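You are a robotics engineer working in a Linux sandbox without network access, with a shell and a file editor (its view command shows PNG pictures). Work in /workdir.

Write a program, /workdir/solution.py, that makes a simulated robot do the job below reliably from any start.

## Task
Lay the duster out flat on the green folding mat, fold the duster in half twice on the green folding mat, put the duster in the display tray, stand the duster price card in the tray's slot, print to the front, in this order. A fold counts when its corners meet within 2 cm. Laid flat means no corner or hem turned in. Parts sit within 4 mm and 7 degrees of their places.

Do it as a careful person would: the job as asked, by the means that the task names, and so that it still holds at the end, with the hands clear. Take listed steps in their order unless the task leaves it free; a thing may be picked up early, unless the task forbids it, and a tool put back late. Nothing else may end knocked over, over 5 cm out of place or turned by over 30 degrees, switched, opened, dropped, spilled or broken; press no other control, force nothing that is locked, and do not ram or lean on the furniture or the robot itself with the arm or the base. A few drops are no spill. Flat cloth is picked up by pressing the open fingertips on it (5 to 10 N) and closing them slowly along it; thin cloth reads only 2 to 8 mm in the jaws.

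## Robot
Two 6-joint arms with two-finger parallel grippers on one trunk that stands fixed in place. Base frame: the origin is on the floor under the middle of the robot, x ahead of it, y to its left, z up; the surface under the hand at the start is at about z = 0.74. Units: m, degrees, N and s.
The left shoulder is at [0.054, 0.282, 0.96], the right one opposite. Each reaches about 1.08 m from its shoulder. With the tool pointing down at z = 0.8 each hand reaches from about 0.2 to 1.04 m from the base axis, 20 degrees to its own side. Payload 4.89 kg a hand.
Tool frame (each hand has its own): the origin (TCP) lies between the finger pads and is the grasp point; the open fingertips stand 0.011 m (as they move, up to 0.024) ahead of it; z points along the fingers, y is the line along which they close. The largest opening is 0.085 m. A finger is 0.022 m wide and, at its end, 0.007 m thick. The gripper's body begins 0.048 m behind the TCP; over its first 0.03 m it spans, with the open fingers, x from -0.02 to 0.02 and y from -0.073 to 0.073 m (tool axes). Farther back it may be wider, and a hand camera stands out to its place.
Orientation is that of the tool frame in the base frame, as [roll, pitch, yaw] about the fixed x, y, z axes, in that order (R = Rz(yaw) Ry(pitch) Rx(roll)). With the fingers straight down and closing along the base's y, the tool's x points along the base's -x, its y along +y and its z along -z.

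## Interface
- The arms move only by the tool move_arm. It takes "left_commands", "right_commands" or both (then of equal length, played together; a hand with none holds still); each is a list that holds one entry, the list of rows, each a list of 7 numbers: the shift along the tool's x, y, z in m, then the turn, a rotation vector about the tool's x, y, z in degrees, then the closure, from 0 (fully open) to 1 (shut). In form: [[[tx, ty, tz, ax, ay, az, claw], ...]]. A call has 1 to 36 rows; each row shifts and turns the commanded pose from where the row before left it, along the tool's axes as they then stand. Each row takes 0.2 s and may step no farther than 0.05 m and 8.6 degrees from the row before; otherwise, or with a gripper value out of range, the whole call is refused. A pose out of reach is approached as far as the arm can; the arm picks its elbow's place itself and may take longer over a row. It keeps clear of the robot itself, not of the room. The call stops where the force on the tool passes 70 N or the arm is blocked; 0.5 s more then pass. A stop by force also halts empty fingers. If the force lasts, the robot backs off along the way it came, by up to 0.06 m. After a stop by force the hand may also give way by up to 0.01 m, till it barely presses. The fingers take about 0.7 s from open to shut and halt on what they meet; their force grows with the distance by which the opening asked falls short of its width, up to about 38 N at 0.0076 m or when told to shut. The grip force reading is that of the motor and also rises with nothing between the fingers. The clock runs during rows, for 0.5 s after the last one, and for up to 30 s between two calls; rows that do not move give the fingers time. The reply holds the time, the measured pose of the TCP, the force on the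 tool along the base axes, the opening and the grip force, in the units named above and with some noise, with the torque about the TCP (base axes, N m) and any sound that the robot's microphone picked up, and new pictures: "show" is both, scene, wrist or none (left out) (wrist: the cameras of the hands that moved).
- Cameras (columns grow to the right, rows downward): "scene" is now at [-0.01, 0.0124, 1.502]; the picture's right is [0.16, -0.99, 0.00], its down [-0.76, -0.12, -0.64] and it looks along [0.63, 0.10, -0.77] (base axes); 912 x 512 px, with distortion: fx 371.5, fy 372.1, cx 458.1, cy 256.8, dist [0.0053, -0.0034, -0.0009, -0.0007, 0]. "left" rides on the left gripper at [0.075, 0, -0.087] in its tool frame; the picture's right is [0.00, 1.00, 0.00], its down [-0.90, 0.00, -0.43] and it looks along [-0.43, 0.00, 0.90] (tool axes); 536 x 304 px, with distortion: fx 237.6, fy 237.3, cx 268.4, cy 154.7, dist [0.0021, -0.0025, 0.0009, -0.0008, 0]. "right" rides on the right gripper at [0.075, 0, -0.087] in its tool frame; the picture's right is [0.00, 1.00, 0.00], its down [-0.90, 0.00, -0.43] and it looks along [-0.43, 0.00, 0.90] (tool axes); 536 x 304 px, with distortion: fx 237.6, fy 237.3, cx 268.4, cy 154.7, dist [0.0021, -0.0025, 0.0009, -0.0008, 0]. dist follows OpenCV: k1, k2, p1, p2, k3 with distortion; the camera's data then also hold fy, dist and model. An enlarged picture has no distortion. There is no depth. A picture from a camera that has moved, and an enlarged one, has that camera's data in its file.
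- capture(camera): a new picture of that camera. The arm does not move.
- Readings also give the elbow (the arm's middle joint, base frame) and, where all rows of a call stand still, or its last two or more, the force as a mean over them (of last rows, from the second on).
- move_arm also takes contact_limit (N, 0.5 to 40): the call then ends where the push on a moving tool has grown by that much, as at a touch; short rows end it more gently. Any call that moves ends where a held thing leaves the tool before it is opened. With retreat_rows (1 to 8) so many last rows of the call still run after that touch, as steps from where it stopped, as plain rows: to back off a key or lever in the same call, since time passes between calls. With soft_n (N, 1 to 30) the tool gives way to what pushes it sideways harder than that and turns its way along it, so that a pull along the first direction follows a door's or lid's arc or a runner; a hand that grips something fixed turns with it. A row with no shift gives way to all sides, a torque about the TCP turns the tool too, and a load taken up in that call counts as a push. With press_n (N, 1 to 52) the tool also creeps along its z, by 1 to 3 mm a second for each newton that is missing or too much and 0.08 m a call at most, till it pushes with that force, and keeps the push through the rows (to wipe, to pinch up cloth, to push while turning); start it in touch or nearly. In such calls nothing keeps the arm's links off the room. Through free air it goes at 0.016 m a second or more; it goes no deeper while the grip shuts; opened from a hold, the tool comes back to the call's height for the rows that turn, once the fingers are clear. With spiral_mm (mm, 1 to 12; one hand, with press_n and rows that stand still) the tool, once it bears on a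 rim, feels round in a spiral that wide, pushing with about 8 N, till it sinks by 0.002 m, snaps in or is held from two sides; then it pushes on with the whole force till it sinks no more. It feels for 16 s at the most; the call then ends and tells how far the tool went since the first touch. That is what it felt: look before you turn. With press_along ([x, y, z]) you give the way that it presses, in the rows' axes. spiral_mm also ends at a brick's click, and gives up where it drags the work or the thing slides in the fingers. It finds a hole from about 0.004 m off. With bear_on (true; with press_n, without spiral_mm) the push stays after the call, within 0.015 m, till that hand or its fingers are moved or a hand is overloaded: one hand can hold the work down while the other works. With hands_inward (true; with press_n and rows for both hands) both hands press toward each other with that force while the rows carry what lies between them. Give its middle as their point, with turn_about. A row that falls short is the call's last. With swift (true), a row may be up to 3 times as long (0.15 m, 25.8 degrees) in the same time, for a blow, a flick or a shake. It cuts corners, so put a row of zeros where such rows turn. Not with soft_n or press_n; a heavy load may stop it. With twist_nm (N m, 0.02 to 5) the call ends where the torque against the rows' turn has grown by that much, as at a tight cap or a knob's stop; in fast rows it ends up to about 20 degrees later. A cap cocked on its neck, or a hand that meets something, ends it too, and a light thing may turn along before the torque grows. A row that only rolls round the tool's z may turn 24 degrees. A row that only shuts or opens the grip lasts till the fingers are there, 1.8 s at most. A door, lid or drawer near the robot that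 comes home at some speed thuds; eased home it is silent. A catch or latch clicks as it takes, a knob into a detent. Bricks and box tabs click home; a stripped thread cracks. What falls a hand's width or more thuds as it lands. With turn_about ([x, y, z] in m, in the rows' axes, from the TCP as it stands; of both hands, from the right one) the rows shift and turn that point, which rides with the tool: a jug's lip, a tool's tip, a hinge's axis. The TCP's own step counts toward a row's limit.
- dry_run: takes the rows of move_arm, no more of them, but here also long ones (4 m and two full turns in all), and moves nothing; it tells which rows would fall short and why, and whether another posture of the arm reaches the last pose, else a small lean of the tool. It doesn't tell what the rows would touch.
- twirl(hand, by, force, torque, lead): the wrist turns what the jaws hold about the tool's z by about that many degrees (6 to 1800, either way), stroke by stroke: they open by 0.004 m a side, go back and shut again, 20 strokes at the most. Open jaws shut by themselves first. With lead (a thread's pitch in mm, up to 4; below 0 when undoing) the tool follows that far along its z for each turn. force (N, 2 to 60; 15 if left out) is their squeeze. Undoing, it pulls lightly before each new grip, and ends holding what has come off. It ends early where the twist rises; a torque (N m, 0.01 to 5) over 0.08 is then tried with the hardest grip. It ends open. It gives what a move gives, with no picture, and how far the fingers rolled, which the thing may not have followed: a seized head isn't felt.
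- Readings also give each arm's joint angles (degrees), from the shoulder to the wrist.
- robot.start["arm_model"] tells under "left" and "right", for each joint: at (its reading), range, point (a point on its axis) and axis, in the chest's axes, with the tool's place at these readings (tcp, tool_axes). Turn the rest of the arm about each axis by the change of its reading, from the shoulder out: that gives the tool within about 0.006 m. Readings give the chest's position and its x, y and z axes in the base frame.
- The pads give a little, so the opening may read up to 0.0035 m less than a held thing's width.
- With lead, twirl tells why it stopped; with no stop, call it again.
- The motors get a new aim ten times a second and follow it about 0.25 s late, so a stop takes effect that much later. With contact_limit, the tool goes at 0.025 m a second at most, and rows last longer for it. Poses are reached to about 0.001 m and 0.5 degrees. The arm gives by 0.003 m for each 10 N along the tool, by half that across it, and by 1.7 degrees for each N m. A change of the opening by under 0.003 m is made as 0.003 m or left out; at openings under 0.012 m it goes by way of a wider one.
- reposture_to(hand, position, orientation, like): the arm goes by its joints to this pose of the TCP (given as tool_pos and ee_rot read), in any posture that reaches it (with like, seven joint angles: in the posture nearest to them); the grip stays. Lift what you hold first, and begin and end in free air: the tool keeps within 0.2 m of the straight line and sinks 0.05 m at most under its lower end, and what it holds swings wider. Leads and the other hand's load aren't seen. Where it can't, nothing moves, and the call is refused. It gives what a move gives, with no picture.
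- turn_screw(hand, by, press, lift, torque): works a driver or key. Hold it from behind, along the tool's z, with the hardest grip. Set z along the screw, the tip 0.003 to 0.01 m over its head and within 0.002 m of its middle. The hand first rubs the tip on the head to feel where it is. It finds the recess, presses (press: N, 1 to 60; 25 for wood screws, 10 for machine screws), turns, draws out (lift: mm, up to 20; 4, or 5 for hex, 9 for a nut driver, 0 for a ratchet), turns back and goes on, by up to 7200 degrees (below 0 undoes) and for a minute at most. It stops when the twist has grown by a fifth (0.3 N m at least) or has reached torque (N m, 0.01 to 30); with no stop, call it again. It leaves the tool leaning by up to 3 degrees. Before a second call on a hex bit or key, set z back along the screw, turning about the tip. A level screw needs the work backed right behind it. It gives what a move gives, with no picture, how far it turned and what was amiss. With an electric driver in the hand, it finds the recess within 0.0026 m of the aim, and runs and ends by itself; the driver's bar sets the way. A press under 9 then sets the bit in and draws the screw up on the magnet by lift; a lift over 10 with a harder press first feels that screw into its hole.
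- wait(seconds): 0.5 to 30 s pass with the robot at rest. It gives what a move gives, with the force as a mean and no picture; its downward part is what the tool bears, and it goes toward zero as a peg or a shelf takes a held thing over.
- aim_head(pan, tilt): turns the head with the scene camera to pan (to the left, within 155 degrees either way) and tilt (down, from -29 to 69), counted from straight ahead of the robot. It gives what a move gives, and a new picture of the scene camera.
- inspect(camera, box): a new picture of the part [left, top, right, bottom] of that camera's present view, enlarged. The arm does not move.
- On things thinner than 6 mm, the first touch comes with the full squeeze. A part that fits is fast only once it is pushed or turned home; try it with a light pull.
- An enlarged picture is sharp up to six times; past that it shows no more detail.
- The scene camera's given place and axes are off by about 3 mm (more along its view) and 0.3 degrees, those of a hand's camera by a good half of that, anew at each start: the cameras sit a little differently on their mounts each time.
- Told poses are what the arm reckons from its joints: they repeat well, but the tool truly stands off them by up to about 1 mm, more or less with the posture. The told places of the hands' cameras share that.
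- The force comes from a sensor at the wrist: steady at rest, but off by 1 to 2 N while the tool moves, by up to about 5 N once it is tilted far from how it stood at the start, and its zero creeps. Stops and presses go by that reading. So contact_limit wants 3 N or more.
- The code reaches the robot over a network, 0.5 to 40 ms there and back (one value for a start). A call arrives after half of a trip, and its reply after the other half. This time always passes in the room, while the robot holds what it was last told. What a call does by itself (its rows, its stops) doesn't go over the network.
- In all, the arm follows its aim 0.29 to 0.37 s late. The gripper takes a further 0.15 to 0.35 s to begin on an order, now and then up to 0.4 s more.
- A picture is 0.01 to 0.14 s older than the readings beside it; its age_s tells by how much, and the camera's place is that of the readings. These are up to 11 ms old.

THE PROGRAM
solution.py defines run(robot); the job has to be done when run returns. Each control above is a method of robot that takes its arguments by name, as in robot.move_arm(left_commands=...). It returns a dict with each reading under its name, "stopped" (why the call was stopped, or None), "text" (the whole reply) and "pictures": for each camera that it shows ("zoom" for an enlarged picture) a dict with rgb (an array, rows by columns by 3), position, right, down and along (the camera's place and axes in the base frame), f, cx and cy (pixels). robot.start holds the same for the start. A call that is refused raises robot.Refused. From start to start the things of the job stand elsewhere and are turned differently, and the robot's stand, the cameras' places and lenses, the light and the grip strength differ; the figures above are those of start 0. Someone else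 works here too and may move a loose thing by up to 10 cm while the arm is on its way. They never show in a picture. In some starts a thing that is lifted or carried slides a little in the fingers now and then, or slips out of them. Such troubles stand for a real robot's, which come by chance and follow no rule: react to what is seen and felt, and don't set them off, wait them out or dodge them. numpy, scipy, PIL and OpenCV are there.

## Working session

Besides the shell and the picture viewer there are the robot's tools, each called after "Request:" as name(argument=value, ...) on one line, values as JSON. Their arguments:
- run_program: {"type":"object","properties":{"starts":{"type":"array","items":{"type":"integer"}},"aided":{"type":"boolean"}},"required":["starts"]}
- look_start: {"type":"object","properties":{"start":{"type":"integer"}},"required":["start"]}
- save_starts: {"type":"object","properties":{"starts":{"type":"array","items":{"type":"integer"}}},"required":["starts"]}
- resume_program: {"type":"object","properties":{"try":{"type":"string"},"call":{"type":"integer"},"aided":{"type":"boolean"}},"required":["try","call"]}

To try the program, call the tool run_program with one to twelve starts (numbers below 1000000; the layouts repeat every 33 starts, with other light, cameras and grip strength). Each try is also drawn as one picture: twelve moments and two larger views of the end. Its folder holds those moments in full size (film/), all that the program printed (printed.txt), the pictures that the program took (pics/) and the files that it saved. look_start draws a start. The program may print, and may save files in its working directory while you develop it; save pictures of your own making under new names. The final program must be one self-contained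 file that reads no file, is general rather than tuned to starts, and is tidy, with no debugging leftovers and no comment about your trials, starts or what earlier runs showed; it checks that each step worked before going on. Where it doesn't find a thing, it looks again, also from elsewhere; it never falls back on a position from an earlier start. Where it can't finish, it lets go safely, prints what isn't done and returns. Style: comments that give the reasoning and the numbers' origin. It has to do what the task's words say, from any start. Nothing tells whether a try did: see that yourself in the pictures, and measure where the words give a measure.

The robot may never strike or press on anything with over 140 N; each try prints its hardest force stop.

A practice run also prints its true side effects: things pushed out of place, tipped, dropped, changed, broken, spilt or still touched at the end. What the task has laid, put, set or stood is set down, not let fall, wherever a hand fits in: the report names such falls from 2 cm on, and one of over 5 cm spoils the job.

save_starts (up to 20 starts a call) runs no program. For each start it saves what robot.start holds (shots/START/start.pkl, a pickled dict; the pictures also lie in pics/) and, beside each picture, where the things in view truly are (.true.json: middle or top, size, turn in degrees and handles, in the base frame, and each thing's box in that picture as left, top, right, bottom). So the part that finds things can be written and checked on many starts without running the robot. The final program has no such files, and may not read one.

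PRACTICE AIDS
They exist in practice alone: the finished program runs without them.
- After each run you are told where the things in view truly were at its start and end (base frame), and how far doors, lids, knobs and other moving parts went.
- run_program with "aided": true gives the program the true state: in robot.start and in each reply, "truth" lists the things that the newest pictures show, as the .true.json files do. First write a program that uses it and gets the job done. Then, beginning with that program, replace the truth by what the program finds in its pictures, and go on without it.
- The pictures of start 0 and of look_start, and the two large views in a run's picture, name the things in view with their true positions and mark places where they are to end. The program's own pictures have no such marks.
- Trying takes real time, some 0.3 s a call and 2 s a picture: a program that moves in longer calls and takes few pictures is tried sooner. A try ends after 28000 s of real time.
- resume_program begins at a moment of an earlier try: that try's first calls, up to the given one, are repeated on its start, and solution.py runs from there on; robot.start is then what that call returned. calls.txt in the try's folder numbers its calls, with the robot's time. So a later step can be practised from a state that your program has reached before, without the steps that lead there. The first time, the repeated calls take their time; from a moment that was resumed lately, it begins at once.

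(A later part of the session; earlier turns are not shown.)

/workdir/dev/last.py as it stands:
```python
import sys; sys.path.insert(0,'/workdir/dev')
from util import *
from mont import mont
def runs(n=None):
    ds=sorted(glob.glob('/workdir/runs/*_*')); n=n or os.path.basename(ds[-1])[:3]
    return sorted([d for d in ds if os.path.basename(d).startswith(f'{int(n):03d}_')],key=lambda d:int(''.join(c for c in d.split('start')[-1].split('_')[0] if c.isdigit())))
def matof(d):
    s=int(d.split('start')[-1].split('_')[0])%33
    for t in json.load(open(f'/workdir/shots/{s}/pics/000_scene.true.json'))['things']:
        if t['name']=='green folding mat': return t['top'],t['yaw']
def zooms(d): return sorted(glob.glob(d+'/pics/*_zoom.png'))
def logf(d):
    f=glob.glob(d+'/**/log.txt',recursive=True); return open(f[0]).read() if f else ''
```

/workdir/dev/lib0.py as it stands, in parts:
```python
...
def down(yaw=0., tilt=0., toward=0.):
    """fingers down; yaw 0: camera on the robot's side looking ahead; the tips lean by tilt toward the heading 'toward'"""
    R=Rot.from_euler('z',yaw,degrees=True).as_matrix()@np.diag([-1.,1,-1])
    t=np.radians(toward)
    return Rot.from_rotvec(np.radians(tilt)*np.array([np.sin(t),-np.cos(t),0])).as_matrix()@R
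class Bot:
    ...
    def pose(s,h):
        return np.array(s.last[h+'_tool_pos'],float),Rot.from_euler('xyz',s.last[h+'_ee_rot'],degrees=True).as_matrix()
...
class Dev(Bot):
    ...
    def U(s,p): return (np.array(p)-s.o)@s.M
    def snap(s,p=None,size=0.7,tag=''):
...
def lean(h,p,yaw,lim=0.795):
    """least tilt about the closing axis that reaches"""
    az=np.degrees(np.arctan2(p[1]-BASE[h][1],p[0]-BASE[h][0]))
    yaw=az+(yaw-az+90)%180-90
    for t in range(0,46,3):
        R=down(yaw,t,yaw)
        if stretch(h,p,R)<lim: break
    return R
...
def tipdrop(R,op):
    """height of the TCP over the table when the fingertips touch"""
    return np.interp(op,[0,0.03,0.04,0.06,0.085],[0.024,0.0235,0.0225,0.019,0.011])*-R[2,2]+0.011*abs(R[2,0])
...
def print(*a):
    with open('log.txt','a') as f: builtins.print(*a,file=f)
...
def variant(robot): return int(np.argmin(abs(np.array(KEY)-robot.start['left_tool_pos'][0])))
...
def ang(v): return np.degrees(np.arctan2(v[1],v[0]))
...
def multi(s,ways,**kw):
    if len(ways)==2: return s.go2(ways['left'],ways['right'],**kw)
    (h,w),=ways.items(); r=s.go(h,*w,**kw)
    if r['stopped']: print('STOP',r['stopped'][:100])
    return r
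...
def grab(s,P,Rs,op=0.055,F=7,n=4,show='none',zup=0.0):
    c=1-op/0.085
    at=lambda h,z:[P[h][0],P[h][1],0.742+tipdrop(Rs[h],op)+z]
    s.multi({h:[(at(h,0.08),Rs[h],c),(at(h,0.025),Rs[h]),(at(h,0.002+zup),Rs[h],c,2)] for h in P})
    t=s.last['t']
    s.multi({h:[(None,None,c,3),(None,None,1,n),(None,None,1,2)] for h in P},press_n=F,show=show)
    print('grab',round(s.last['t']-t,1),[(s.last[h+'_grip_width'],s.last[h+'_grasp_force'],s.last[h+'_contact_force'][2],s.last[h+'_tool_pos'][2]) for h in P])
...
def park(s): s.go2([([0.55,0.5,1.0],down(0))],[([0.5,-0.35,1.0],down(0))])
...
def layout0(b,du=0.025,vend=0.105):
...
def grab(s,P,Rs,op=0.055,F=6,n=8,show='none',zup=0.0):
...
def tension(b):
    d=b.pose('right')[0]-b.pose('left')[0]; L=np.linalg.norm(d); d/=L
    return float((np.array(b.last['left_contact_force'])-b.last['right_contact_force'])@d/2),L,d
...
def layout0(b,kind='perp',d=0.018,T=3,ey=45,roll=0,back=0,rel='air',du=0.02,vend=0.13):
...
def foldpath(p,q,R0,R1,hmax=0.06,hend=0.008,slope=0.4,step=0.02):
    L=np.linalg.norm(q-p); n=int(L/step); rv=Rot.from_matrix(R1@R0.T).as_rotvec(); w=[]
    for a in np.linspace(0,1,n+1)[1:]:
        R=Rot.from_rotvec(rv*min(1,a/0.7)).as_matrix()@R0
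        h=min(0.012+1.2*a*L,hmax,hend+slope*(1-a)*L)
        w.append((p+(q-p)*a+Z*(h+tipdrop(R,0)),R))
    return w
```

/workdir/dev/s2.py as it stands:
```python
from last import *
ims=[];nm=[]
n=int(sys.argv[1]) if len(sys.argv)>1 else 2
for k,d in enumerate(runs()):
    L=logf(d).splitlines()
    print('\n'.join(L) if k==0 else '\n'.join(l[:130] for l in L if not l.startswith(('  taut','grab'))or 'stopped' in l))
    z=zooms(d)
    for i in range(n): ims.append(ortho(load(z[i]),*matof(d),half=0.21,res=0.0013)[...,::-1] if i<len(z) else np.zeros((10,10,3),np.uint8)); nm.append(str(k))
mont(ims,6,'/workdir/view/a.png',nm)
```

```bash
cd /workdir && cat >> dev/lib0.py <<'EOF'
def wipe(b,P,Q,Rs,F,op=0.0,step=0.005):
    c=1-op/0.085
    at=lambda h,p,z:[p[0],p[1],0.742+tipdrop(Rs[h],op)+z]
    b.multi({h:[(at(h,P[h],0.06),Rs[h],c),(at(h,P[h],0.02),Rs[h]),(at(h,P[h],0.002),Rs[h],c,2)] for h in P})
    n=int(max(np.linalg.norm((Q[h]-P[h])[:2]) for h in P)/step)+1
    def w(h):
        p=b.pose(h)[0]; d=(Q[h]-P[h])*[1,1,0]
        return [(p+d*0.03,None,None,5),(p+d,None,None,n),(p+d*1.01,None,None,2)]
    b.multi({h:w(h) for h in P},press_n=F)
    print('wipe',[(b.last[h+'_contact_force'],b.last[h+'_tool_pos'][2]) for h in P])
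    b.multi({h:[(b.pose(h)[0]+0.08*Z,None)] for h in P})
EOF
cat > dev/e8.py <<'EOF'
# smoothing variants: (where, inset, F, opening, drag, heading off the v axis)
SM=[('ear',.02,2,0,.025,30),('ear',.02,6,0,.025,30),('ear',.035,3,0,.05,45),('ear',.02,12,0,.025,15),
('crisp',.025,3,0,.03,15),('crisp',.025,8,0,.03,15),('crisp',.04,5,0.03,.03,15),('ear',.012,4,0,.03,15),None,None,None,None]
LAY=[dict(d=.012,T=5,rel='press')]*8+[dict(d=.006,T=4,rel='press'),dict(d=.012,T=5,rel='press',roll=-25),dict(d=.004,T=3,rel='air'),dict(d=.008,T=8,rel='press')]
FD=[.008,.008,.012,.004,.008,.012,.004,.010,.008,.012,.004,.008]
def run(robot):
    b=Dev(robot); t=time.time(); k=variant(robot); print(k,LAY[k],SM[k],FD[k])
    layout0(b,du=0.03,vend=0.12,**LAY[k])
    b.snap(size=0.6)
    S={'left':-1,'right':1}; eu,ev=b.M[:,0],b.M[:,1]
    if SM[k]:
        wh,d,F,op,L,a=SM[k]; oc=b.oc.copy()
        src={'left':oc[3],'right':oc[2]} if wh=='ear' else {'left':oc[0],'right':oc[1]}; sg=1 if wh=='ear' else -1
        P={h:src[h]-(S[h]*eu+sg*ev)*d/2**.5 for h in H}
        Q={h:P[h]+L*(S[h]*eu*np.sin(np.radians(a))+sg*ev*np.cos(np.radians(a))) for h in H}
        Rs={h:lean(h,Q[h]+[0,0,0.02],ang(S[h]*eu+sg*ev),0.805) for h in H}
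        wipe(b,P,Q,Rs,F,op); b.park()
    b.snap(size=0.6)
    oc=b.oc.copy(); oc[:,2]=0.742
    src={'left':oc[3],'right':oc[2]}; dst={'left':oc[0],'right':oc[1]}
    P={};Rs={};Q={}; d=FD[k]
    for h in H:
        off=(-S[h]*eu-ev)*d/2**.5
        P[h]=src[h]+off; Rs[h]=lean(h,P[h]+[0,0,0.02],ang(off),0.805)
        Q[h]=dst[h]-S[h]*eu*0.008+ev*0.02
    b.grab(P,Rs,0.055)
    b.multi({h:foldpath(P[h],Q[h],Rs[h],down(ang(Rs[h][:,0])+180)) for h in H},show='wrist'); print(tension(b)[:2],[b.last[h+'_grip_width'] for h in H])
    b.multi({h:[(None,None,0.6,1),(Q[h]+Z*0.12,None)] for h in P})
    b.park()
    b.snap(size=0.6)
    print('gaps',b.U(b.oc[3])-b.U(b.oc[0]),b.U(b.oc[2])-b.U(b.oc[1]),'t',b.last['t'],'real',time.time()-t)
EOF
cat dev/lib0.py dev/e8.py > solution.py
```

```text
(no output)
```

Request:
run_program(starts=[33,66,99,132,165,198,231,264,297,330,363,396], aided=true)

```text
start 33: the program ran to its end; ended at 76 s after 26 calls; force stops 0; side effects: none; picture: runs/013_start33/film.png
truly, at the start (base frame, m): duster middle [0.859, 0.192, 0.759], its own corners [[0.842, 0.275, 0.743], [0.771, 0.186, 0.743], [0.803, 0.039, 0.743], [0.993, 0.248, 0.743]], 41% lying open; green folding mat top [0.776, 0.206, 0.742], turned -135.0 degrees; tray top [0.497, 0.005, 0.744], turned -135.0 degrees; duster price card middle [0.64, -0.088, 0.782], turned -139.0 degrees; card stand middle [0.641, -0.089, 0.752], turned -139.0 degrees; travel bottle middle [0.893, 0.493, 0.793], turned -163.0 degrees; display tray middle [0.502, 0.001, 0.765], turned -135.0 degrees; price ticket middle [0.981, 0.447, 0.808], turned -135.0 degrees; travel bottle middle [0.936, 0.556, 0.793], turned -150.0 degrees
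truly, at the end (base frame, m): duster middle [0.763, 0.204, 0.744], its own corners [[0.793, 0.421, 0.746], [0.547, 0.221, 0.743], [0.703, 0.021, 0.745], [0.961, 0.18, 0.743]], 94% lying open; green folding mat top [0.776, 0.206, 0.742], turned -135.0 degrees; tray top [0.497, 0.005, 0.744], turned -135.0 degrees; duster price card middle [0.64, -0.088, 0.782], turned -139.0 degrees; card stand middle [0.641, -0.089, 0.752], turned -139.0 degrees; travel bottle middle [0.893, 0.493, 0.793], turned -163.0 degrees; display tray middle [0.502, 0.001, 0.765], turned -135.0 degrees; travel bottle middle [0.936, 0.556, 0.793], turned -150.0 degrees

start 66: the program ran to its end; ended at 77 s after 26 calls; force stops 0; side effects: none; picture: runs/013_start66/film.png
truly, at the start (base frame, m): duster middle [0.859, 0.192, 0.759], its own corners [[0.842, 0.275, 0.743], [0.771, 0.186, 0.743], [0.803, 0.039, 0.743], [0.993, 0.248, 0.743]], 41% lying open; green folding mat top [0.776, 0.206, 0.742], turned -135.0 degrees; tray top [0.497, 0.005, 0.744], turned -135.0 degrees; duster price card middle [0.64, -0.088, 0.782], turned -139.0 degrees; card stand middle [0.641, -0.089, 0.752], turned -139.0 degrees; display tray middle [0.502, 0.001, 0.765], turned -135.0 degrees; travel bottle middle [0.893, 0.493, 0.793], turned -163.0 degrees; price ticket middle [0.981, 0.447, 0.808], turned -135.0 degrees
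truly, at the end (base frame, m): duster middle [0.761, 0.203, 0.745], its own corners [[0.788, 0.419, 0.746], [0.544, 0.218, 0.743], [0.71, 0.024, 0.743], [0.957, 0.182, 0.743]], 90% lying open; green folding mat top [0.776, 0.206, 0.742], turned -135.0 degrees; tray top [0.497, 0.005, 0.744], turned -135.0 degrees; duster price card middle [0.64, -0.088, 0.782], turned -139.0 degrees; card stand middle [0.641, -0.089, 0.752], turned -139.0 degrees; travel bottle middle [0.893, 0.493, 0.793], turned -163.0 degrees; display tray middle [0.502, 0.001, 0.765], turned -135.0 degrees; travel bottle middle [0.936, 0.556, 0.793], turned -150.0 degrees

start 99: the program ran to its end; ended at 81 s after 27 calls; force stops 0; side effects: none; picture: runs/013_start99/film.png
truly, at the start (base frame, m): duster middle [0.859, 0.192, 0.759], its own corners [[0.842, 0.275, 0.743], [0.771, 0.186, 0.743], [0.803, 0.039, 0.743], [0.993, 0.248, 0.743]], 41% lying open; green folding mat top [0.776, 0.206, 0.742], turned -135.0 degrees; tray top [0.497, 0.005, 0.744], turned -135.0 degrees; duster price card middle [0.64, -0.088, 0.782], turned -139.0 degrees; card stand middle [0.641, -0.089, 0.752], turned -139.0 degrees; display tray middle [0.502, 0.001, 0.765], turned -135.0 degrees
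truly, at the end (base frame, m): duster middle [0.736, 0.272, 0.748], its own corners [[0.8, 0.416, 0.743], [0.551, 0.22, 0.743], [0.78, 0.138, 0.747], [0.822, 0.417, 0.746]], 50% lying open; green folding mat top [0.776, 0.206, 0.742], turned -135.0 degrees; tray top [0.497, 0.005, 0.744], turned -135.0 degrees; duster price card middle [0.64, -0.088, 0.782], turned -139.0 degrees; card stand middle [0.641, -0.089, 0.752], turned -139.0 degrees; travel bottle middle [0.893, 0.493, 0.793], turned -163.0 degrees; display tray middle [0.502, 0.001, 0.765], turned -135.0 degrees; travel bottle middle [0.936, 0.556, 0.793], turned -150.0 degrees

start 132: the program ran to its end; ended at 78 s after 27 calls; force stops 0; side effects: none; picture: runs/013_start132/film.png
truly, at the start (base frame, m): duster middle [0.859, 0.192, 0.759], its own corners [[0.842, 0.275, 0.743], [0.771, 0.186, 0.743], [0.803, 0.039, 0.743], [0.993, 0.248, 0.743]], 41% lying open; green folding mat top [0.776, 0.206, 0.742], turned -135.0 degrees; tray top [0.497, 0.005, 0.744], turned -135.0 degrees; duster price card middle [0.64, -0.088, 0.782], turned -139.0 degrees; card stand middle [0.641, -0.089, 0.752], turned -139.0 degrees; display tray middle [0.502, 0.001, 0.765], turned -135.0 degrees
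truly, at the end (base frame, m): duster middle [0.711, 0.269, 0.747], its own corners [[0.8, 0.411, 0.746], [0.551, 0.214, 0.743], [0.584, 0.181, 0.755], [0.798, 0.37, 0.746]], 43% lying open; green folding mat top [0.776, 0.206, 0.742], turned -135.0 degrees; tray top [0.497, 0.005, 0.744], turned -135.0 degrees; duster price card middle [0.64, -0.088, 0.782], turned -139.0 degrees; card stand middle [0.641, -0.089, 0.752], turned -139.0 degrees; travel bottle middle [0.893, 0.493, 0.793], turned -163.0 degrees; display tray middle [0.502, 0.001, 0.765], turned -135.0 degrees; travel bottle middle [0.936, 0.556, 0.793], turned -150.0 degrees

start 165: the program ran to its end; ended at 70 s after 25 calls; force stops 0; side effects: none; picture: runs/013_start165/film.png
truly, at the start (base frame, m): duster middle [0.859, 0.192, 0.759], its own corners [[0.842, 0.275, 0.743], [0.771, 0.186, 0.743], [0.803, 0.039, 0.743], [0.993, 0.248, 0.743]], 41% lying open; green folding mat top [0.776, 0.206, 0.742], turned -135.0 degrees; tray top [0.497, 0.005, 0.744], turned -135.0 degrees; duster price card middle [0.64, -0.088, 0.782], turned -139.0 degrees; card stand middle [0.641, -0.089, 0.752], turned -139.0 degrees; display tray middle [0.502, 0.001, 0.765], turned -135.0 degrees; travel bottle middle [0.893, 0.493, 0.793], turned -163.0 degrees; price ticket middle [0.981, 0.447, 0.808], turned -135.0 degrees; travel bottle middle [0.936, 0.556, 0.793], turned -150.0 degrees
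truly, at the end (base frame, m): duster middle [0.75, 0.216, 0.743], its own corners [[0.773, 0.434, 0.744], [0.526, 0.23, 0.743], [0.742, -0.001, 0.75], [0.956, 0.221, 0.743]], 96% lying open; green folding mat top [0.776, 0.206, 0.742], turned -135.0 degrees; tray top [0.497, 0.005, 0.744], turned -135.0 degrees; duster price card middle [0.64, -0.088, 0.782], turned -139.0 degrees; card stand middle [0.641, -0.089, 0.752], turned -139.0 degrees; travel bottle middle [0.893, 0.493, 0.793], turned -163.0 degrees; display tray middle [0.502, 0.001, 0.765], turned -135.0 degrees; travel bottle middle [0.936, 0.556, 0.793], turned -150.0 degrees

start 198: the program ran to its end; ended at 71 s after 27 calls; force stops 0; side effects: none; picture: runs/013_start198/film.png
truly, at the start (base frame, m): duster middle [0.859, 0.192, 0.759], its own corners [[0.842, 0.275, 0.743], [0.771, 0.186, 0.743], [0.803, 0.039, 0.743], [0.993, 0.248, 0.743]], 41% lying open; green folding mat top [0.776, 0.206, 0.742], turned -135.0 degrees; tray top [0.497, 0.005, 0.744], turned -135.0 degrees; duster price card middle [0.64, -0.088, 0.782], turned -139.0 degrees; card stand middle [0.641, -0.089, 0.752], turned -139.0 degrees; display tray middle [0.502, 0.001, 0.765], turned -135.0 degrees; travel bottle middle [0.893, 0.493, 0.793], turned -163.0 degrees; price ticket middle [0.981, 0.447, 0.808], turned -135.0 degrees; travel bottle middle [0.936, 0.556, 0.793], turned -150.0 degrees
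truly, at the end (base frame, m): duster middle [0.68, 0.299, 0.744], its own corners [[0.774, 0.434, 0.743], [0.526, 0.233, 0.743], [0.511, 0.26, 0.72], [0.732, 0.478, 0.736]], 56% lying open; green folding mat top [0.776, 0.206, 0.742], turned -135.0 degrees; tray top [0.497, 0.005, 0.744], turned -135.0 degrees; duster price card middle [0.64, -0.088, 0.782], turned -139.0 degrees; card stand middle [0.641, -0.089, 0.752], turned -139.0 degrees; travel bottle middle [0.893, 0.493, 0.793], turned -163.0 degrees; display tray middle [0.502, 0.001, 0.765], turned -135.0 degrees; travel bottle middle [0.936, 0.556, 0.793], turned -150.0 degrees

start 231: the program ran to its end; ended at 74 s after 27 calls; force stops 0; side effects: none; picture: runs/013_start231/film.png
truly, at the start (base frame, m): duster middle [0.859, 0.192, 0.759], its own corners [[0.842, 0.275, 0.743], [0.771, 0.186, 0.743], [0.803, 0.039, 0.743], [0.993, 0.248, 0.743]], 41% lying open; green folding mat top [0.776, 0.206, 0.742], turned -135.0 degrees; tray top [0.497, 0.005, 0.744], turned -135.0 degrees; duster price card middle [0.64, -0.088, 0.782], turned -139.0 degrees; travel bottle middle [0.893, 0.493, 0.793], turned -163.0 degrees; card stand middle [0.641, -0.089, 0.752], turned -139.0 degrees; price ticket middle [0.981, 0.447, 0.808], turned -135.0 degrees; travel bottle middle [0.936, 0.556, 0.793], turned -150.0 degrees; display tray middle [0.502, 0.001, 0.765], turned -135.0 degrees; price ticket middle [1.042, 0.508, 0.808], turned -135.0 degrees; travel bottle middle [0.999, 0.599, 0.793], turned -95.0 degrees
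truly, at the end (base frame, m): duster middle [0.679, 0.282, 0.745], its own corners [[0.761, 0.428, 0.743], [0.522, 0.217, 0.743], [0.549, 0.192, 0.755], [0.769, 0.414, 0.747]], 45% lying open; green folding mat top [0.776, 0.206, 0.742], turned -135.0 degrees; tray top [0.497, 0.005, 0.744], turned -135.0 degrees; duster price card middle [0.64, -0.088, 0.782], turned -139.0 degrees; card stand middle [0.641, -0.089, 0.752], turned -139.0 degrees; travel bottle middle [0.893, 0.493, 0.793], turned -163.0 degrees; display tray middle [0.502, 0.001, 0.765], turned -135.0 degrees; travel bottle middle [0.936, 0.556, 0.793], turned -150.0 degrees

start 264: the program ran to its end; ended at 72 s after 26 calls; force stops 0; side effects: none; picture: runs/013_start264/film.png
truly, at the start (base frame, m): duster middle [0.859, 0.192, 0.759], its own corners [[0.842, 0.275, 0.743], [0.771, 0.186, 0.743], [0.803, 0.039, 0.743], [0.993, 0.248, 0.743]], 41% lying open; green folding mat top [0.776, 0.206, 0.742], turned -135.0 degrees; tray top [0.497, 0.005, 0.744], turned -135.0 degrees; duster price card middle [0.64, -0.088, 0.782], turned -139.0 degrees; card stand middle [0.641, -0.089, 0.752], turned -139.0 degrees; display tray middle [0.502, 0.001, 0.765], turned -135.0 degrees
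truly, at the end (base frame, m): duster middle [0.756, 0.202, 0.744], its own corners [[0.779, 0.421, 0.745], [0.539, 0.214, 0.743], [0.737, 0.002, 0.743], [0.973, 0.168, 0.743]], 95% lying open; green folding mat top [0.776, 0.206, 0.742], turned -135.0 degrees; tray top [0.497, 0.005, 0.744], turned -135.0 degrees; duster price card middle [0.64, -0.088, 0.782], turned -139.0 degrees; card stand middle [0.641, -0.089, 0.752], turned -139.0 degrees; travel bottle middle [0.893, 0.493, 0.793], turned -163.0 degrees; display tray middle [0.502, 0.001, 0.765], turned -135.0 degrees; travel bottle middle [0.936, 0.556, 0.793], turned -150.0 degrees

start 297: the program ran to its end; ended at 97 s after 22 calls; force stops 0; side effects: none; picture: runs/013_start297/film.png
truly, at the start (base frame, m): duster middle [0.859, 0.192, 0.759], its own corners [[0.842, 0.275, 0.743], [0.771, 0.186, 0.743], [0.803, 0.039, 0.743], [0.993, 0.248, 0.743]], 41% lying open; green folding mat top [0.776, 0.206, 0.742], turned -135.0 degrees; tray top [0.497, 0.005, 0.744], turned -135.0 degrees; duster price card middle [0.64, -0.088, 0.782], turned -139.0 degrees; card stand middle [0.641, -0.089, 0.752], turned -139.0 degrees; display tray middle [0.502, 0.001, 0.765], turned -135.0 degrees
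truly, at the end (base frame, m): duster middle [0.606, 0.203, 0.748], its own corners [[0.553, 0.296, 0.64], [0.552, 0.222, 0.745], [0.768, 0.051, 0.743], [0.578, 0.301, 0.753]], 25% lying open; green folding mat top [0.776, 0.206, 0.742], turned -135.0 degrees; tray top [0.498, 0.005, 0.744], turned -135.0 degrees; duster price card middle [0.64, -0.088, 0.782], turned -139.0 degrees; card stand middle [0.641, -0.089, 0.752], turned -139.0 degrees; travel bottle middle [0.893, 0.493, 0.793], turned -163.0 degrees; display tray middle [0.502, 0.0, 0.765], turned -135.0 degrees; travel bottle middle [0.936, 0.556, 0.793], turned -150.0 degrees

start 330: the program ran to its end; ended at 73 s after 26 calls; force stops 0; side effects: none; picture: runs/013_start330/film.png
truly, at the start (base frame, m): duster middle [0.859, 0.192, 0.759], its own corners [[0.842, 0.275, 0.743], [0.771, 0.186, 0.743], [0.803, 0.039, 0.743], [0.993, 0.248, 0.743]], 41% lying open; green folding mat top [0.776, 0.206, 0.742], turned -135.0 degrees; tray top [0.497, 0.005, 0.744], turned -135.0 degrees; duster price card middle [0.64, -0.088, 0.782], turned -139.0 degrees; card stand middle [0.641, -0.089, 0.752], turned -139.0 degrees; display tray middle [0.502, 0.001, 0.765], turned -135.0 degrees
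truly, at the end (base frame, m): duster middle [0.691, 0.253, 0.748], its own corners [[0.81, 0.341, 0.743], [0.558, 0.161, 0.745], [0.566, 0.194, 0.757], [0.81, 0.35, 0.765]], 42% lying open; green folding mat top [0.776, 0.206, 0.742], turned -135.0 degrees; tray top [0.497, 0.005, 0.744], turned -135.0 degrees; duster price card middle [0.64, -0.088, 0.782], turned -139.0 degrees; card stand middle [0.641, -0.089, 0.752], turned -139.0 degrees; travel bottle middle [0.893, 0.493, 0.793], turned -163.0 degrees; display tray middle [0.502, 0.001, 0.765], turned -135.0 degrees; travel bottle middle [0.936, 0.556, 0.793], turned -150.0 degrees

start 363: the program ran to its end; ended at 64 s after 21 calls; force stops 0; side effects: none; picture: runs/013_start363/film.png
truly, at the start (base frame, m): duster middle [0.859, 0.192, 0.759], its own corners [[0.842, 0.275, 0.743], [0.771, 0.186, 0.743], [0.803, 0.039, 0.743], [0.993, 0.248, 0.743]], 41% lying open; green folding mat top [0.776, 0.206, 0.742], turned -135.0 degrees; tray top [0.497, 0.005, 0.744], turned -135.0 degrees; duster price card middle [0.64, -0.088, 0.782], turned -139.0 degrees; card stand middle [0.641, -0.089, 0.752], turned -139.0 degrees; display tray middle [0.502, 0.001, 0.765], turned -135.0 degrees
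truly, at the end (base frame, m): duster middle [0.673, 0.266, 0.747], its own corners [[0.735, 0.431, 0.744], [0.512, 0.205, 0.743], [0.532, 0.211, 0.776], [0.745, 0.407, 0.746]], 49% lying open; green folding mat top [0.776, 0.206, 0.742], turned -135.0 degrees; tray top [0.497, 0.005, 0.744], turned -135.0 degrees; duster price card middle [0.64, -0.088, 0.782], turned -139.0 degrees; card stand middle [0.641, -0.089, 0.752], turned -139.0 degrees; travel bottle middle [0.893, 0.493, 0.793], turned -163.0 degrees; display tray middle [0.502, 0.001, 0.765], turned -135.0 degrees; travel bottle middle [0.936, 0.556, 0.793], turned -150.0 degrees

start 396: the program ran to its end; ended at 68 s after 23 calls; force stops 0; side effects: none; picture: runs/013_start396/film.png
truly, at the start (base frame, m): duster middle [0.859, 0.192, 0.759], its own corners [[0.842, 0.275, 0.743], [0.771, 0.186, 0.743], [0.803, 0.039, 0.743], [0.993, 0.248, 0.743]], 41% lying open; green folding mat top [0.776, 0.206, 0.742], turned -135.0 degrees; tray top [0.497, 0.005, 0.744], turned -135.0 degrees; duster price card middle [0.64, -0.088, 0.782], turned -139.0 degrees; card stand middle [0.641, -0.089, 0.752], turned -139.0 degrees; display tray middle [0.502, 0.001, 0.765], turned -135.0 degrees; travel bottle middle [0.893, 0.493, 0.793], turned -163.0 degrees; price ticket middle [0.981, 0.447, 0.808], turned -135.0 degrees; travel bottle middle [0.936, 0.556, 0.793], turned -150.0 degrees
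truly, at the end (base frame, m): duster middle [0.688, 0.281, 0.747], its own corners [[0.785, 0.418, 0.746], [0.535, 0.222, 0.743], [0.565, 0.19, 0.765], [0.778, 0.405, 0.748]], 45% lying open; green folding mat top [0.776, 0.206, 0.742], turned -135.0 degrees; tray top [0.497, 0.005, 0.744], turned -135.0 degrees; duster price card middle [0.64, -0.088, 0.782], turned -139.0 degrees; card stand middle [0.641, -0.089, 0.752], turned -139.0 degrees; travel bottle middle [0.893, 0.493, 0.793], turned -163.0 degrees; display tray middle [0.502, 0.001, 0.765], turned -135.0 degrees; travel bottle middle [0.936, 0.556, 0.793], turned -150.0 degrees
```

```bash
cd /workdir && python3 dev/s2.py 3
```

```text
0 {'d': 0.012, 'T': 5, 'rel': 'press'} ('ear', 0.02, 2, 0, 0.025, 30) 0.008
grab 11.3  [(0.002, 40.0, 6.4, 0.7698), (0.0024, 40.2, 6.5, 0.766)]
  taut 0.2597 0.1
  taut 0.272 0.2
  taut 0.284 0.5
  taut 0.2959 0.8
  taut 0.3065 3.3
  taut 0.3087 4.8
(4.176529205003737, np.float64(0.3083720804482792)) [0.002, 0.002]
 open 0.98 top 0.02 [-0.156 -0.16   0.004] [ 0.161 -0.184  0.001] [0.18  0.128 0.013] [-0.127  0.124  0.002] [0.285 0.318 0.313 0.307]
wipe [([-2.3, -1.3, 1.6], 0.7681), ([-0.4, 1.5, 2.4], 0.7673)]
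 open 1.0 top 0.005 [-0.156 -0.153  0.005] [ 0.157 -0.175  0.001] [0.18  0.139 0.004] [-0.121  0.141  0.001] [0.296 0.314 0.316 0.301]
grab 11.0  [(0.0, 31.9, 6.4, 0.7682), (0.0015, 40.3, 6.6, 0.7659)]
STOP stopped in row 3 (left hand): the held thing left the tool; the commanded pose is now the measured o
(0.35482809613897126, np.float64(0.2921132828202101)) [0.0, 0.0015]
 open 0.94 top 0.023 [-0.164 -0.14   0.004] [ 0.151 -0.173  0.001] [0.182 0.079 0.003] [-0.112  0.149  0.001] [0.294 0.317 0.254 0.303]
gaps [ 0.052  0.289 -0.003] [0.031 0.252 0.002] t 75.6 real 245.27234745025635
1 {'d': 0.012, 'T': 5, 'rel': 'press'} ('ear', 0.02, 6, 0, 0.025, 30) 0.008
(4.174099556998587, np.float64(0.30441295964528187)) [0.002, 0.0024]
 open 0.95 top 0.019 [-0.153 -0.158  0.005] [ 0.163 -0.183  0.001] [0.178 0.129 0.012] [-0.121  0.117  0.001] [0.277 0.317 0.312 0
wipe [([-5.0, 0.0, 5.2], 0.7673), ([-0.6, 3.1, 4.8], 0.7673)]
 open 0.98 top 0.018 [-0.152 -0.156  0.005] [ 0.161 -0.175  0.001] [0.176 0.142 0.001] [-0.117  0.136  0.001] [0.294 0.313 0.317 0
STOP stopped in row 3 (left hand): the held thing left the tool; the commanded pose is now the measured o
(0.3158900611895992, np.float64(0.284956733557921)) [0.0, 0.0015]
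 open 0.9 top 0.037 [-0.159 -0.142  0.004] [ 0.156 -0.173  0.001] [0.175 0.082 0.001] [-0.111  0.145  0.001] [0.291 0.316 0.255 0.
gaps [ 0.048  0.287 -0.003] [0.02  0.255 0.   ] t 77.3 real 254.54217267036438
2 {'d': 0.012, 'T': 5, 'rel': 'press'} ('ear', 0.035, 3, 0, 0.05, 45) 0.012
(3.4581621125352786, np.float64(0.3097179846247227)) [0.0021, 0.0021]
 open 0.97 top 0.019 [-0.151 -0.159  0.004] [ 0.165 -0.182  0.001] [0.182 0.129 0.013] [-0.127  0.125  0.002] [0.285 0.317 0.312 0
wipe [([-0.7, 0.1, 2.0], 0.7686), ([-0.5, 2.6, 3.0], 0.7668)]
 open 1.0 top 0.01 [-0.154 -0.154  0.005] [ 0.16  -0.175  0.001] [0.185 0.136 0.006] [-0.118  0.122  0.001] [0.279 0.315 0.313 0.3
grab 9.8 stopped in row 7 (right hand): the held thing left [(0.0048, 4.0, 5.8, 0.7682), (0.0, 18.8, 4.8, 0.7652)]
(0.6006579753995716, np.float64(0.30180236910932284)) [0.0023, 0.0]
 open 0.5 top 0.045 [-0.165 -0.132  0.001] [ 0.149 -0.169  0.001] [0.045 0.051 0.005] [-0.182 -0.117  0.004] [0.022 0.317 0.243 0.
gaps [-0.016  0.015  0.003] [-0.104  0.22   0.004] t 81.0 real 283.74074625968933
3 {'d': 0.012, 'T': 5, 'rel': 'press'} ('ear', 0.02, 12, 0, 0.025, 15) 0.004
(6.788366571930184, np.float64(0.3123299217174045)) [0.0021, 0.0021]
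 open 0.94 top 0.019 [-0.147 -0.161  0.004] [ 0.17  -0.177  0.001] [0.173 0.133 0.006] [-0.127  0.115  0.001] [0.277 0.317 0.31  0
wipe [([-8.1, 4.1, 12.5], 0.7672), ([-2.3, 9.6, 11.4], 0.7677)]
 open 0.99 top 0.014 [-0.153 -0.148  0.004] [ 0.161 -0.167  0.001] [0.179 0.149 0.006] [-0.126  0.127  0.001] [0.277 0.315 0.317 0
grab 6.4 stopped in row 7 (right hand): the held thing left [(0.0021, 36.5, 5.2, 0.7694), (0.0017, 37.1, 6.1, 0.7664)]
(7.57639913787522, np.float64(0.3019567684288597)) [0.0021, 0.0017]
 open 0.43 top 0.025 [-0.162 -0.128  0.004] [ 0.153 -0.165  0.001] [ 0.153 -0.118  0.013] [-0.132 -0.1    0.004] [0.041 0.318 0.04
gaps [0.03  0.028 0.   ] [0.    0.047 0.012] t 77.9 real 277.01732063293457
4 {'d': 0.012, 'T': 5, 'rel': 'press'} ('crisp', 0.025, 3, 0, 0.03, 15) 0.008
(4.560242915264404, np.float64(0.3006725793949292)) [0.002, 0.0023]
 open 0.96 top 0.018 [-0.154 -0.16   0.004] [ 0.162 -0.183  0.001] [0.181 0.124 0.018] [-0.122  0.121  0.001] [0.283 0.317 0.309 0
wipe [([0.1, -3.2, 3.4], 0.7673), ([1.0, -0.7, 2.7], 0.7683)]
 open 1.0 top 0.016 [-0.155 -0.18   0.002] [ 0.165 -0.196  0.001] [0.184 0.119 0.009] [-0.122  0.121  0.001] [0.303 0.32  0.315 0.
STOP stopped in row 4 (left hand): the held thing left the tool; the commanded pose is now the measured o
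(0.6369300765214331, np.float64(0.29868270790254997)) [0.0, 0.0]
 open 0.96 top 0.017 [-0.159 -0.163  0.002] [ 0.16  -0.194  0.001] [0.17  0.122 0.008] [-0.138  0.117  0.001] [0.281 0.32  0.316 0
gaps [ 0.021  0.28  -0.001] [0.011 0.316 0.007] t 70.5 real 252.59763050079346
5 {'d': 0.012, 'T': 5, 'rel': 'press'} ('crisp', 0.025, 8, 0, 0.03, 15) 0.012
(3.9239752980467872, np.float64(0.30879399281721787)) [0.0021, 0.0024]
 open 0.98 top 0.019 [-0.155 -0.159  0.004] [ 0.161 -0.183  0.001] [0.181 0.129 0.013] [-0.127  0.124  0.002] [0.284 0.316 0.313 0
wipe [([3.2, -6.3, 8.5], 0.7674), ([4.3, -2.9, 8.2], 0.7669)]
 open 1.0 top 0.014 [-0.156 -0.182  0.001] [ 0.163 -0.197  0.001] [0.18  0.118 0.01 ] [-0.13   0.124  0.001] [0.308 0.319 0.316 0.
grab 6.1 stopped in row 7 (right hand): the held thing left [(0.0028, 7.1, 7.2, 0.7673), (0.0018, 26.5, 5.0, 0.7658)]
(6.539704503534231, np.float64(0.30211762609950443)) [0.0028, 0.0021]
 open 0.56 top 0.02 [-0.16  -0.163  0.001] [ 0.158 -0.196  0.001] [ 0.149 -0.226 -0.022] [-0.161 -0.223 -0.006] [0.061 0.319 0.039
gaps [-0.001 -0.061 -0.007] [-0.008 -0.03  -0.023] t 70.9 real 235.90969944000244
6 {'d': 0.012, 'T': 5, 'rel': 'press'} ('crisp', 0.04, 5, 0.03, 0.03, 15) 0.004
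(3.3601840400668093, np.float64(0.30412768700004933)) [0.0025, 0.0028]
 open 0.93 top 0.023 [-0.147 -0.16   0.003] [ 0.169 -0.176  0.001] [0.178 0.136 0.011] [-0.122  0.118  0.001] [0.279 0.317 0.312 0
wipe [([1.9, -4.0, 5.6], 0.767), ([3.8, -1.8, 4.4], 0.7671)]
 open 1.0 top 0.019 [-0.147 -0.174  0.006] [ 0.17  -0.192  0.001] [0.184 0.124 0.006] [-0.124  0.123  0.001] [0.298 0.318 0.316 0.
grab 6.4 stopped in row 6 (right hand): the held thing left [(0.0017, 30.3, 6.2, 0.766), (0.002, 29.6, 5.2, 0.7659)]
(0.7709185326055147, np.float64(0.30202931976879327)) [0.0017, 0.002]
 open 0.45 top 0.022 [-0.146 -0.168  0.001] [ 0.172 -0.187  0.001] [ 0.17  -0.151  0.013] [-0.142 -0.152  0.005] [0.017 0.319 0.03
gaps [0.004 0.016 0.004] [-0.001  0.037  0.012] t 74.5 real 241.97275066375732
7 {'d': 0.012, 'T': 5, 'rel': 'press'} ('ear', 0.012, 4, 0, 0.03, 15) 0.01
(3.5693728706485293, np.float64(0.3068872431366283)) [0.0019, 0.0024]
 open 0.97 top 0.019 [-0.153 -0.161  0.003] [ 0.163 -0.185  0.001] [0.183 0.127 0.013] [-0.126  0.124  0.002] [0.286 0.318 0.312 0
wipe [([-2.4, 1.2, 3.2], 0.7682), ([-0.5, 2.8, 4.5], 0.7674)]
 open 1.0 top 0.004 [-0.151 -0.156  0.004] [ 0.161 -0.174  0.001] [0.185 0.141 0.004] [-0.129  0.159  0.001] [0.316 0.312 0.316 0.
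grab 6.4 stopped in row 6 (right hand): the held thing left [(0.0, 30.8, 4.8, 0.768), (0.0019, 31.5, 7.2, 0.7658)]
STOP stopped in row 3 (left hand): the held thing left the tool; the commanded pose is now the measured o
(0.2374394660433533, np.float64(0.3002028314323501)) [0.0, 0.0019]
 open 0.95 top 0.032 [-0.154 -0.15   0.003] [ 0.162 -0.173  0.001] [0.172 0.117 0.001] [-0.112  0.166  0.001] [0.319 0.317 0.29  0
gaps [ 0.042  0.316 -0.002] [0.01 0.29 0.  ] t 71.8 real 216.3340504169464
8 {'d': 0.006, 'T': 4, 'rel': 'press'} None 0.008
(0.0001878097747849003, np.float64(0.31947218971297014)) [0.0, 0.0021]
 open 0.37 top 0.048 [ 0.085 -0.231 -0.1  ] [ 0.235 -0.172  0.048] [0.173 0.126 0.004] [ 0.24  -0.173  0.044] [0.22  0.219 0.307 0
 open 0.37 top 0.048 [ 0.085 -0.231 -0.1  ] [ 0.235 -0.172  0.048] [0.173 0.126 0.004] [ 0.24  -0.173  0.044] [0.22  0.219 0.307 0
(-0.3251211886168581, np.float64(0.21784184630139364)) [0.0328, 0.0]
 open 0.25 top 0.036 [ 0.094 -0.221 -0.102] [ 0.147 -0.17   0.003] [0.115 0.104 0.001] [ 0.073 -0.207  0.011] [0.116 0.128 0.276 0
gaps [-0.021  0.014  0.113] [-0.032  0.274 -0.002] t 97.0 real 379.7354185581207
9 {'d': 0.012, 'T': 5, 'rel': 'press', 'roll': -25} None 0.012
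(6.516653115428269, np.float64(0.3119032061393406)) [0.002, 0.002]
 open 0.66 top 0.036 [-0.12  -0.071  0.001] [ 0.186 -0.122  0.003] [0.19  0.054 0.009] [-0.116  0.051  0.001] [0.122 0.31  0.177 0
 open 0.66 top 0.036 [-0.12  -0.071  0.001] [ 0.186 -0.122  0.003] [0.19  0.054 0.009] [-0.116  0.051  0.001] [0.122 0.31  0.177 0
(1.0934668049643157, np.float64(0.2915040479993374)) [0.0024, 0.0024]
 open 0.42 top 0.026 [-0.12  -0.071  0.001] [ 0.186 -0.122  0.003] [ 0.157 -0.14   0.015] [-0.126 -0.078  0.023] [0.024 0.31  0.03
gaps [-0.006 -0.006  0.022] [-0.029 -0.018  0.012] t 72.6 real 283.14300417900085
10 {'d': 0.004, 'T': 3, 'rel': 'air'} None 0.004
grab 14.5 stopped in row 7 (right hand): the held thing left [(0.0014, 21.3, 5.6, 0.7686), (0.0025, 7.3, 4.8, 0.7657)]
(2.014972520387099, np.float64(0.3075327299654461)) [0.0014, 0.0025]
 open 0.97 top 0.015 [-0.129 -0.19   0.003] [ 0.187 -0.187  0.001] [0.183 0.125 0.009] [-0.122  0.123  0.003] [0.313 0.317 0.313 0
 open 0.97 top 0.015 [-0.129 -0.19   0.003] [ 0.187 -0.187  0.001] [0.183 0.125 0.009] [-0.122  0.123  0.003] [0.313 0.317 0.313 0
grab 9.2 stopped in row 6 (right hand): the held thing left [(0.0014, 7.6, 5.7, 0.7663), (0.0014, 18.4, 6.1, 0.7658)]
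STOP stopped in row 14 (left hand): the held thing left the tool; the commanded pose is now the measured 
(-0.03666204491592115, np.float64(0.3020835314941879)) [0.0, 0.0014]
 open 0.49 top 0.034 [-0.13  -0.188  0.002] [ 0.187 -0.186  0.001] [ 0.169 -0.176  0.034] [-0.12  -0.164  0.004] [0.026 0.317 0.03
gaps [0.01  0.024 0.002] [-0.018  0.01   0.033] t 63.8 real 208.94365167617798
11 {'d': 0.008, 'T': 8, 'rel': 'press'} None 0.008
grab 8.9 stopped in row 6 (left hand): the held thing left  [(0.0015, 33.9, 6.5, 0.7681), (0.0028, 3.5, 5.9, 0.766)]
(9.510285100537887, np.float64(0.3165010268545743)) [0.002, 0.002]
 open 0.95 top 0.019 [-0.15  -0.165  0.003] [ 0.166 -0.187  0.001] [0.192 0.122 0.01 ] [-0.115  0.121  0.001] [0.288 0.317 0.311 0
 open 0.95 top 0.019 [-0.15  -0.165  0.003] [ 0.166 -0.187  0.001] [0.192 0.122 0.01 ] [-0.115  0.121  0.001] [0.288 0.317 0.311 0
(0.02981961222997944, np.float64(0.29862896711471243)) [0.0024, 0.0024]
 open 0.45 top 0.025 [-0.156 -0.144  0.004] [ 0.159 -0.182  0.001] [ 0.161 -0.138  0.023] [-0.142 -0.139  0.006] [0.015 0.318 0.04
gaps [0.014 0.004 0.002] [0.001 0.044 0.022] t 68.2 real 244.45518922805786
```

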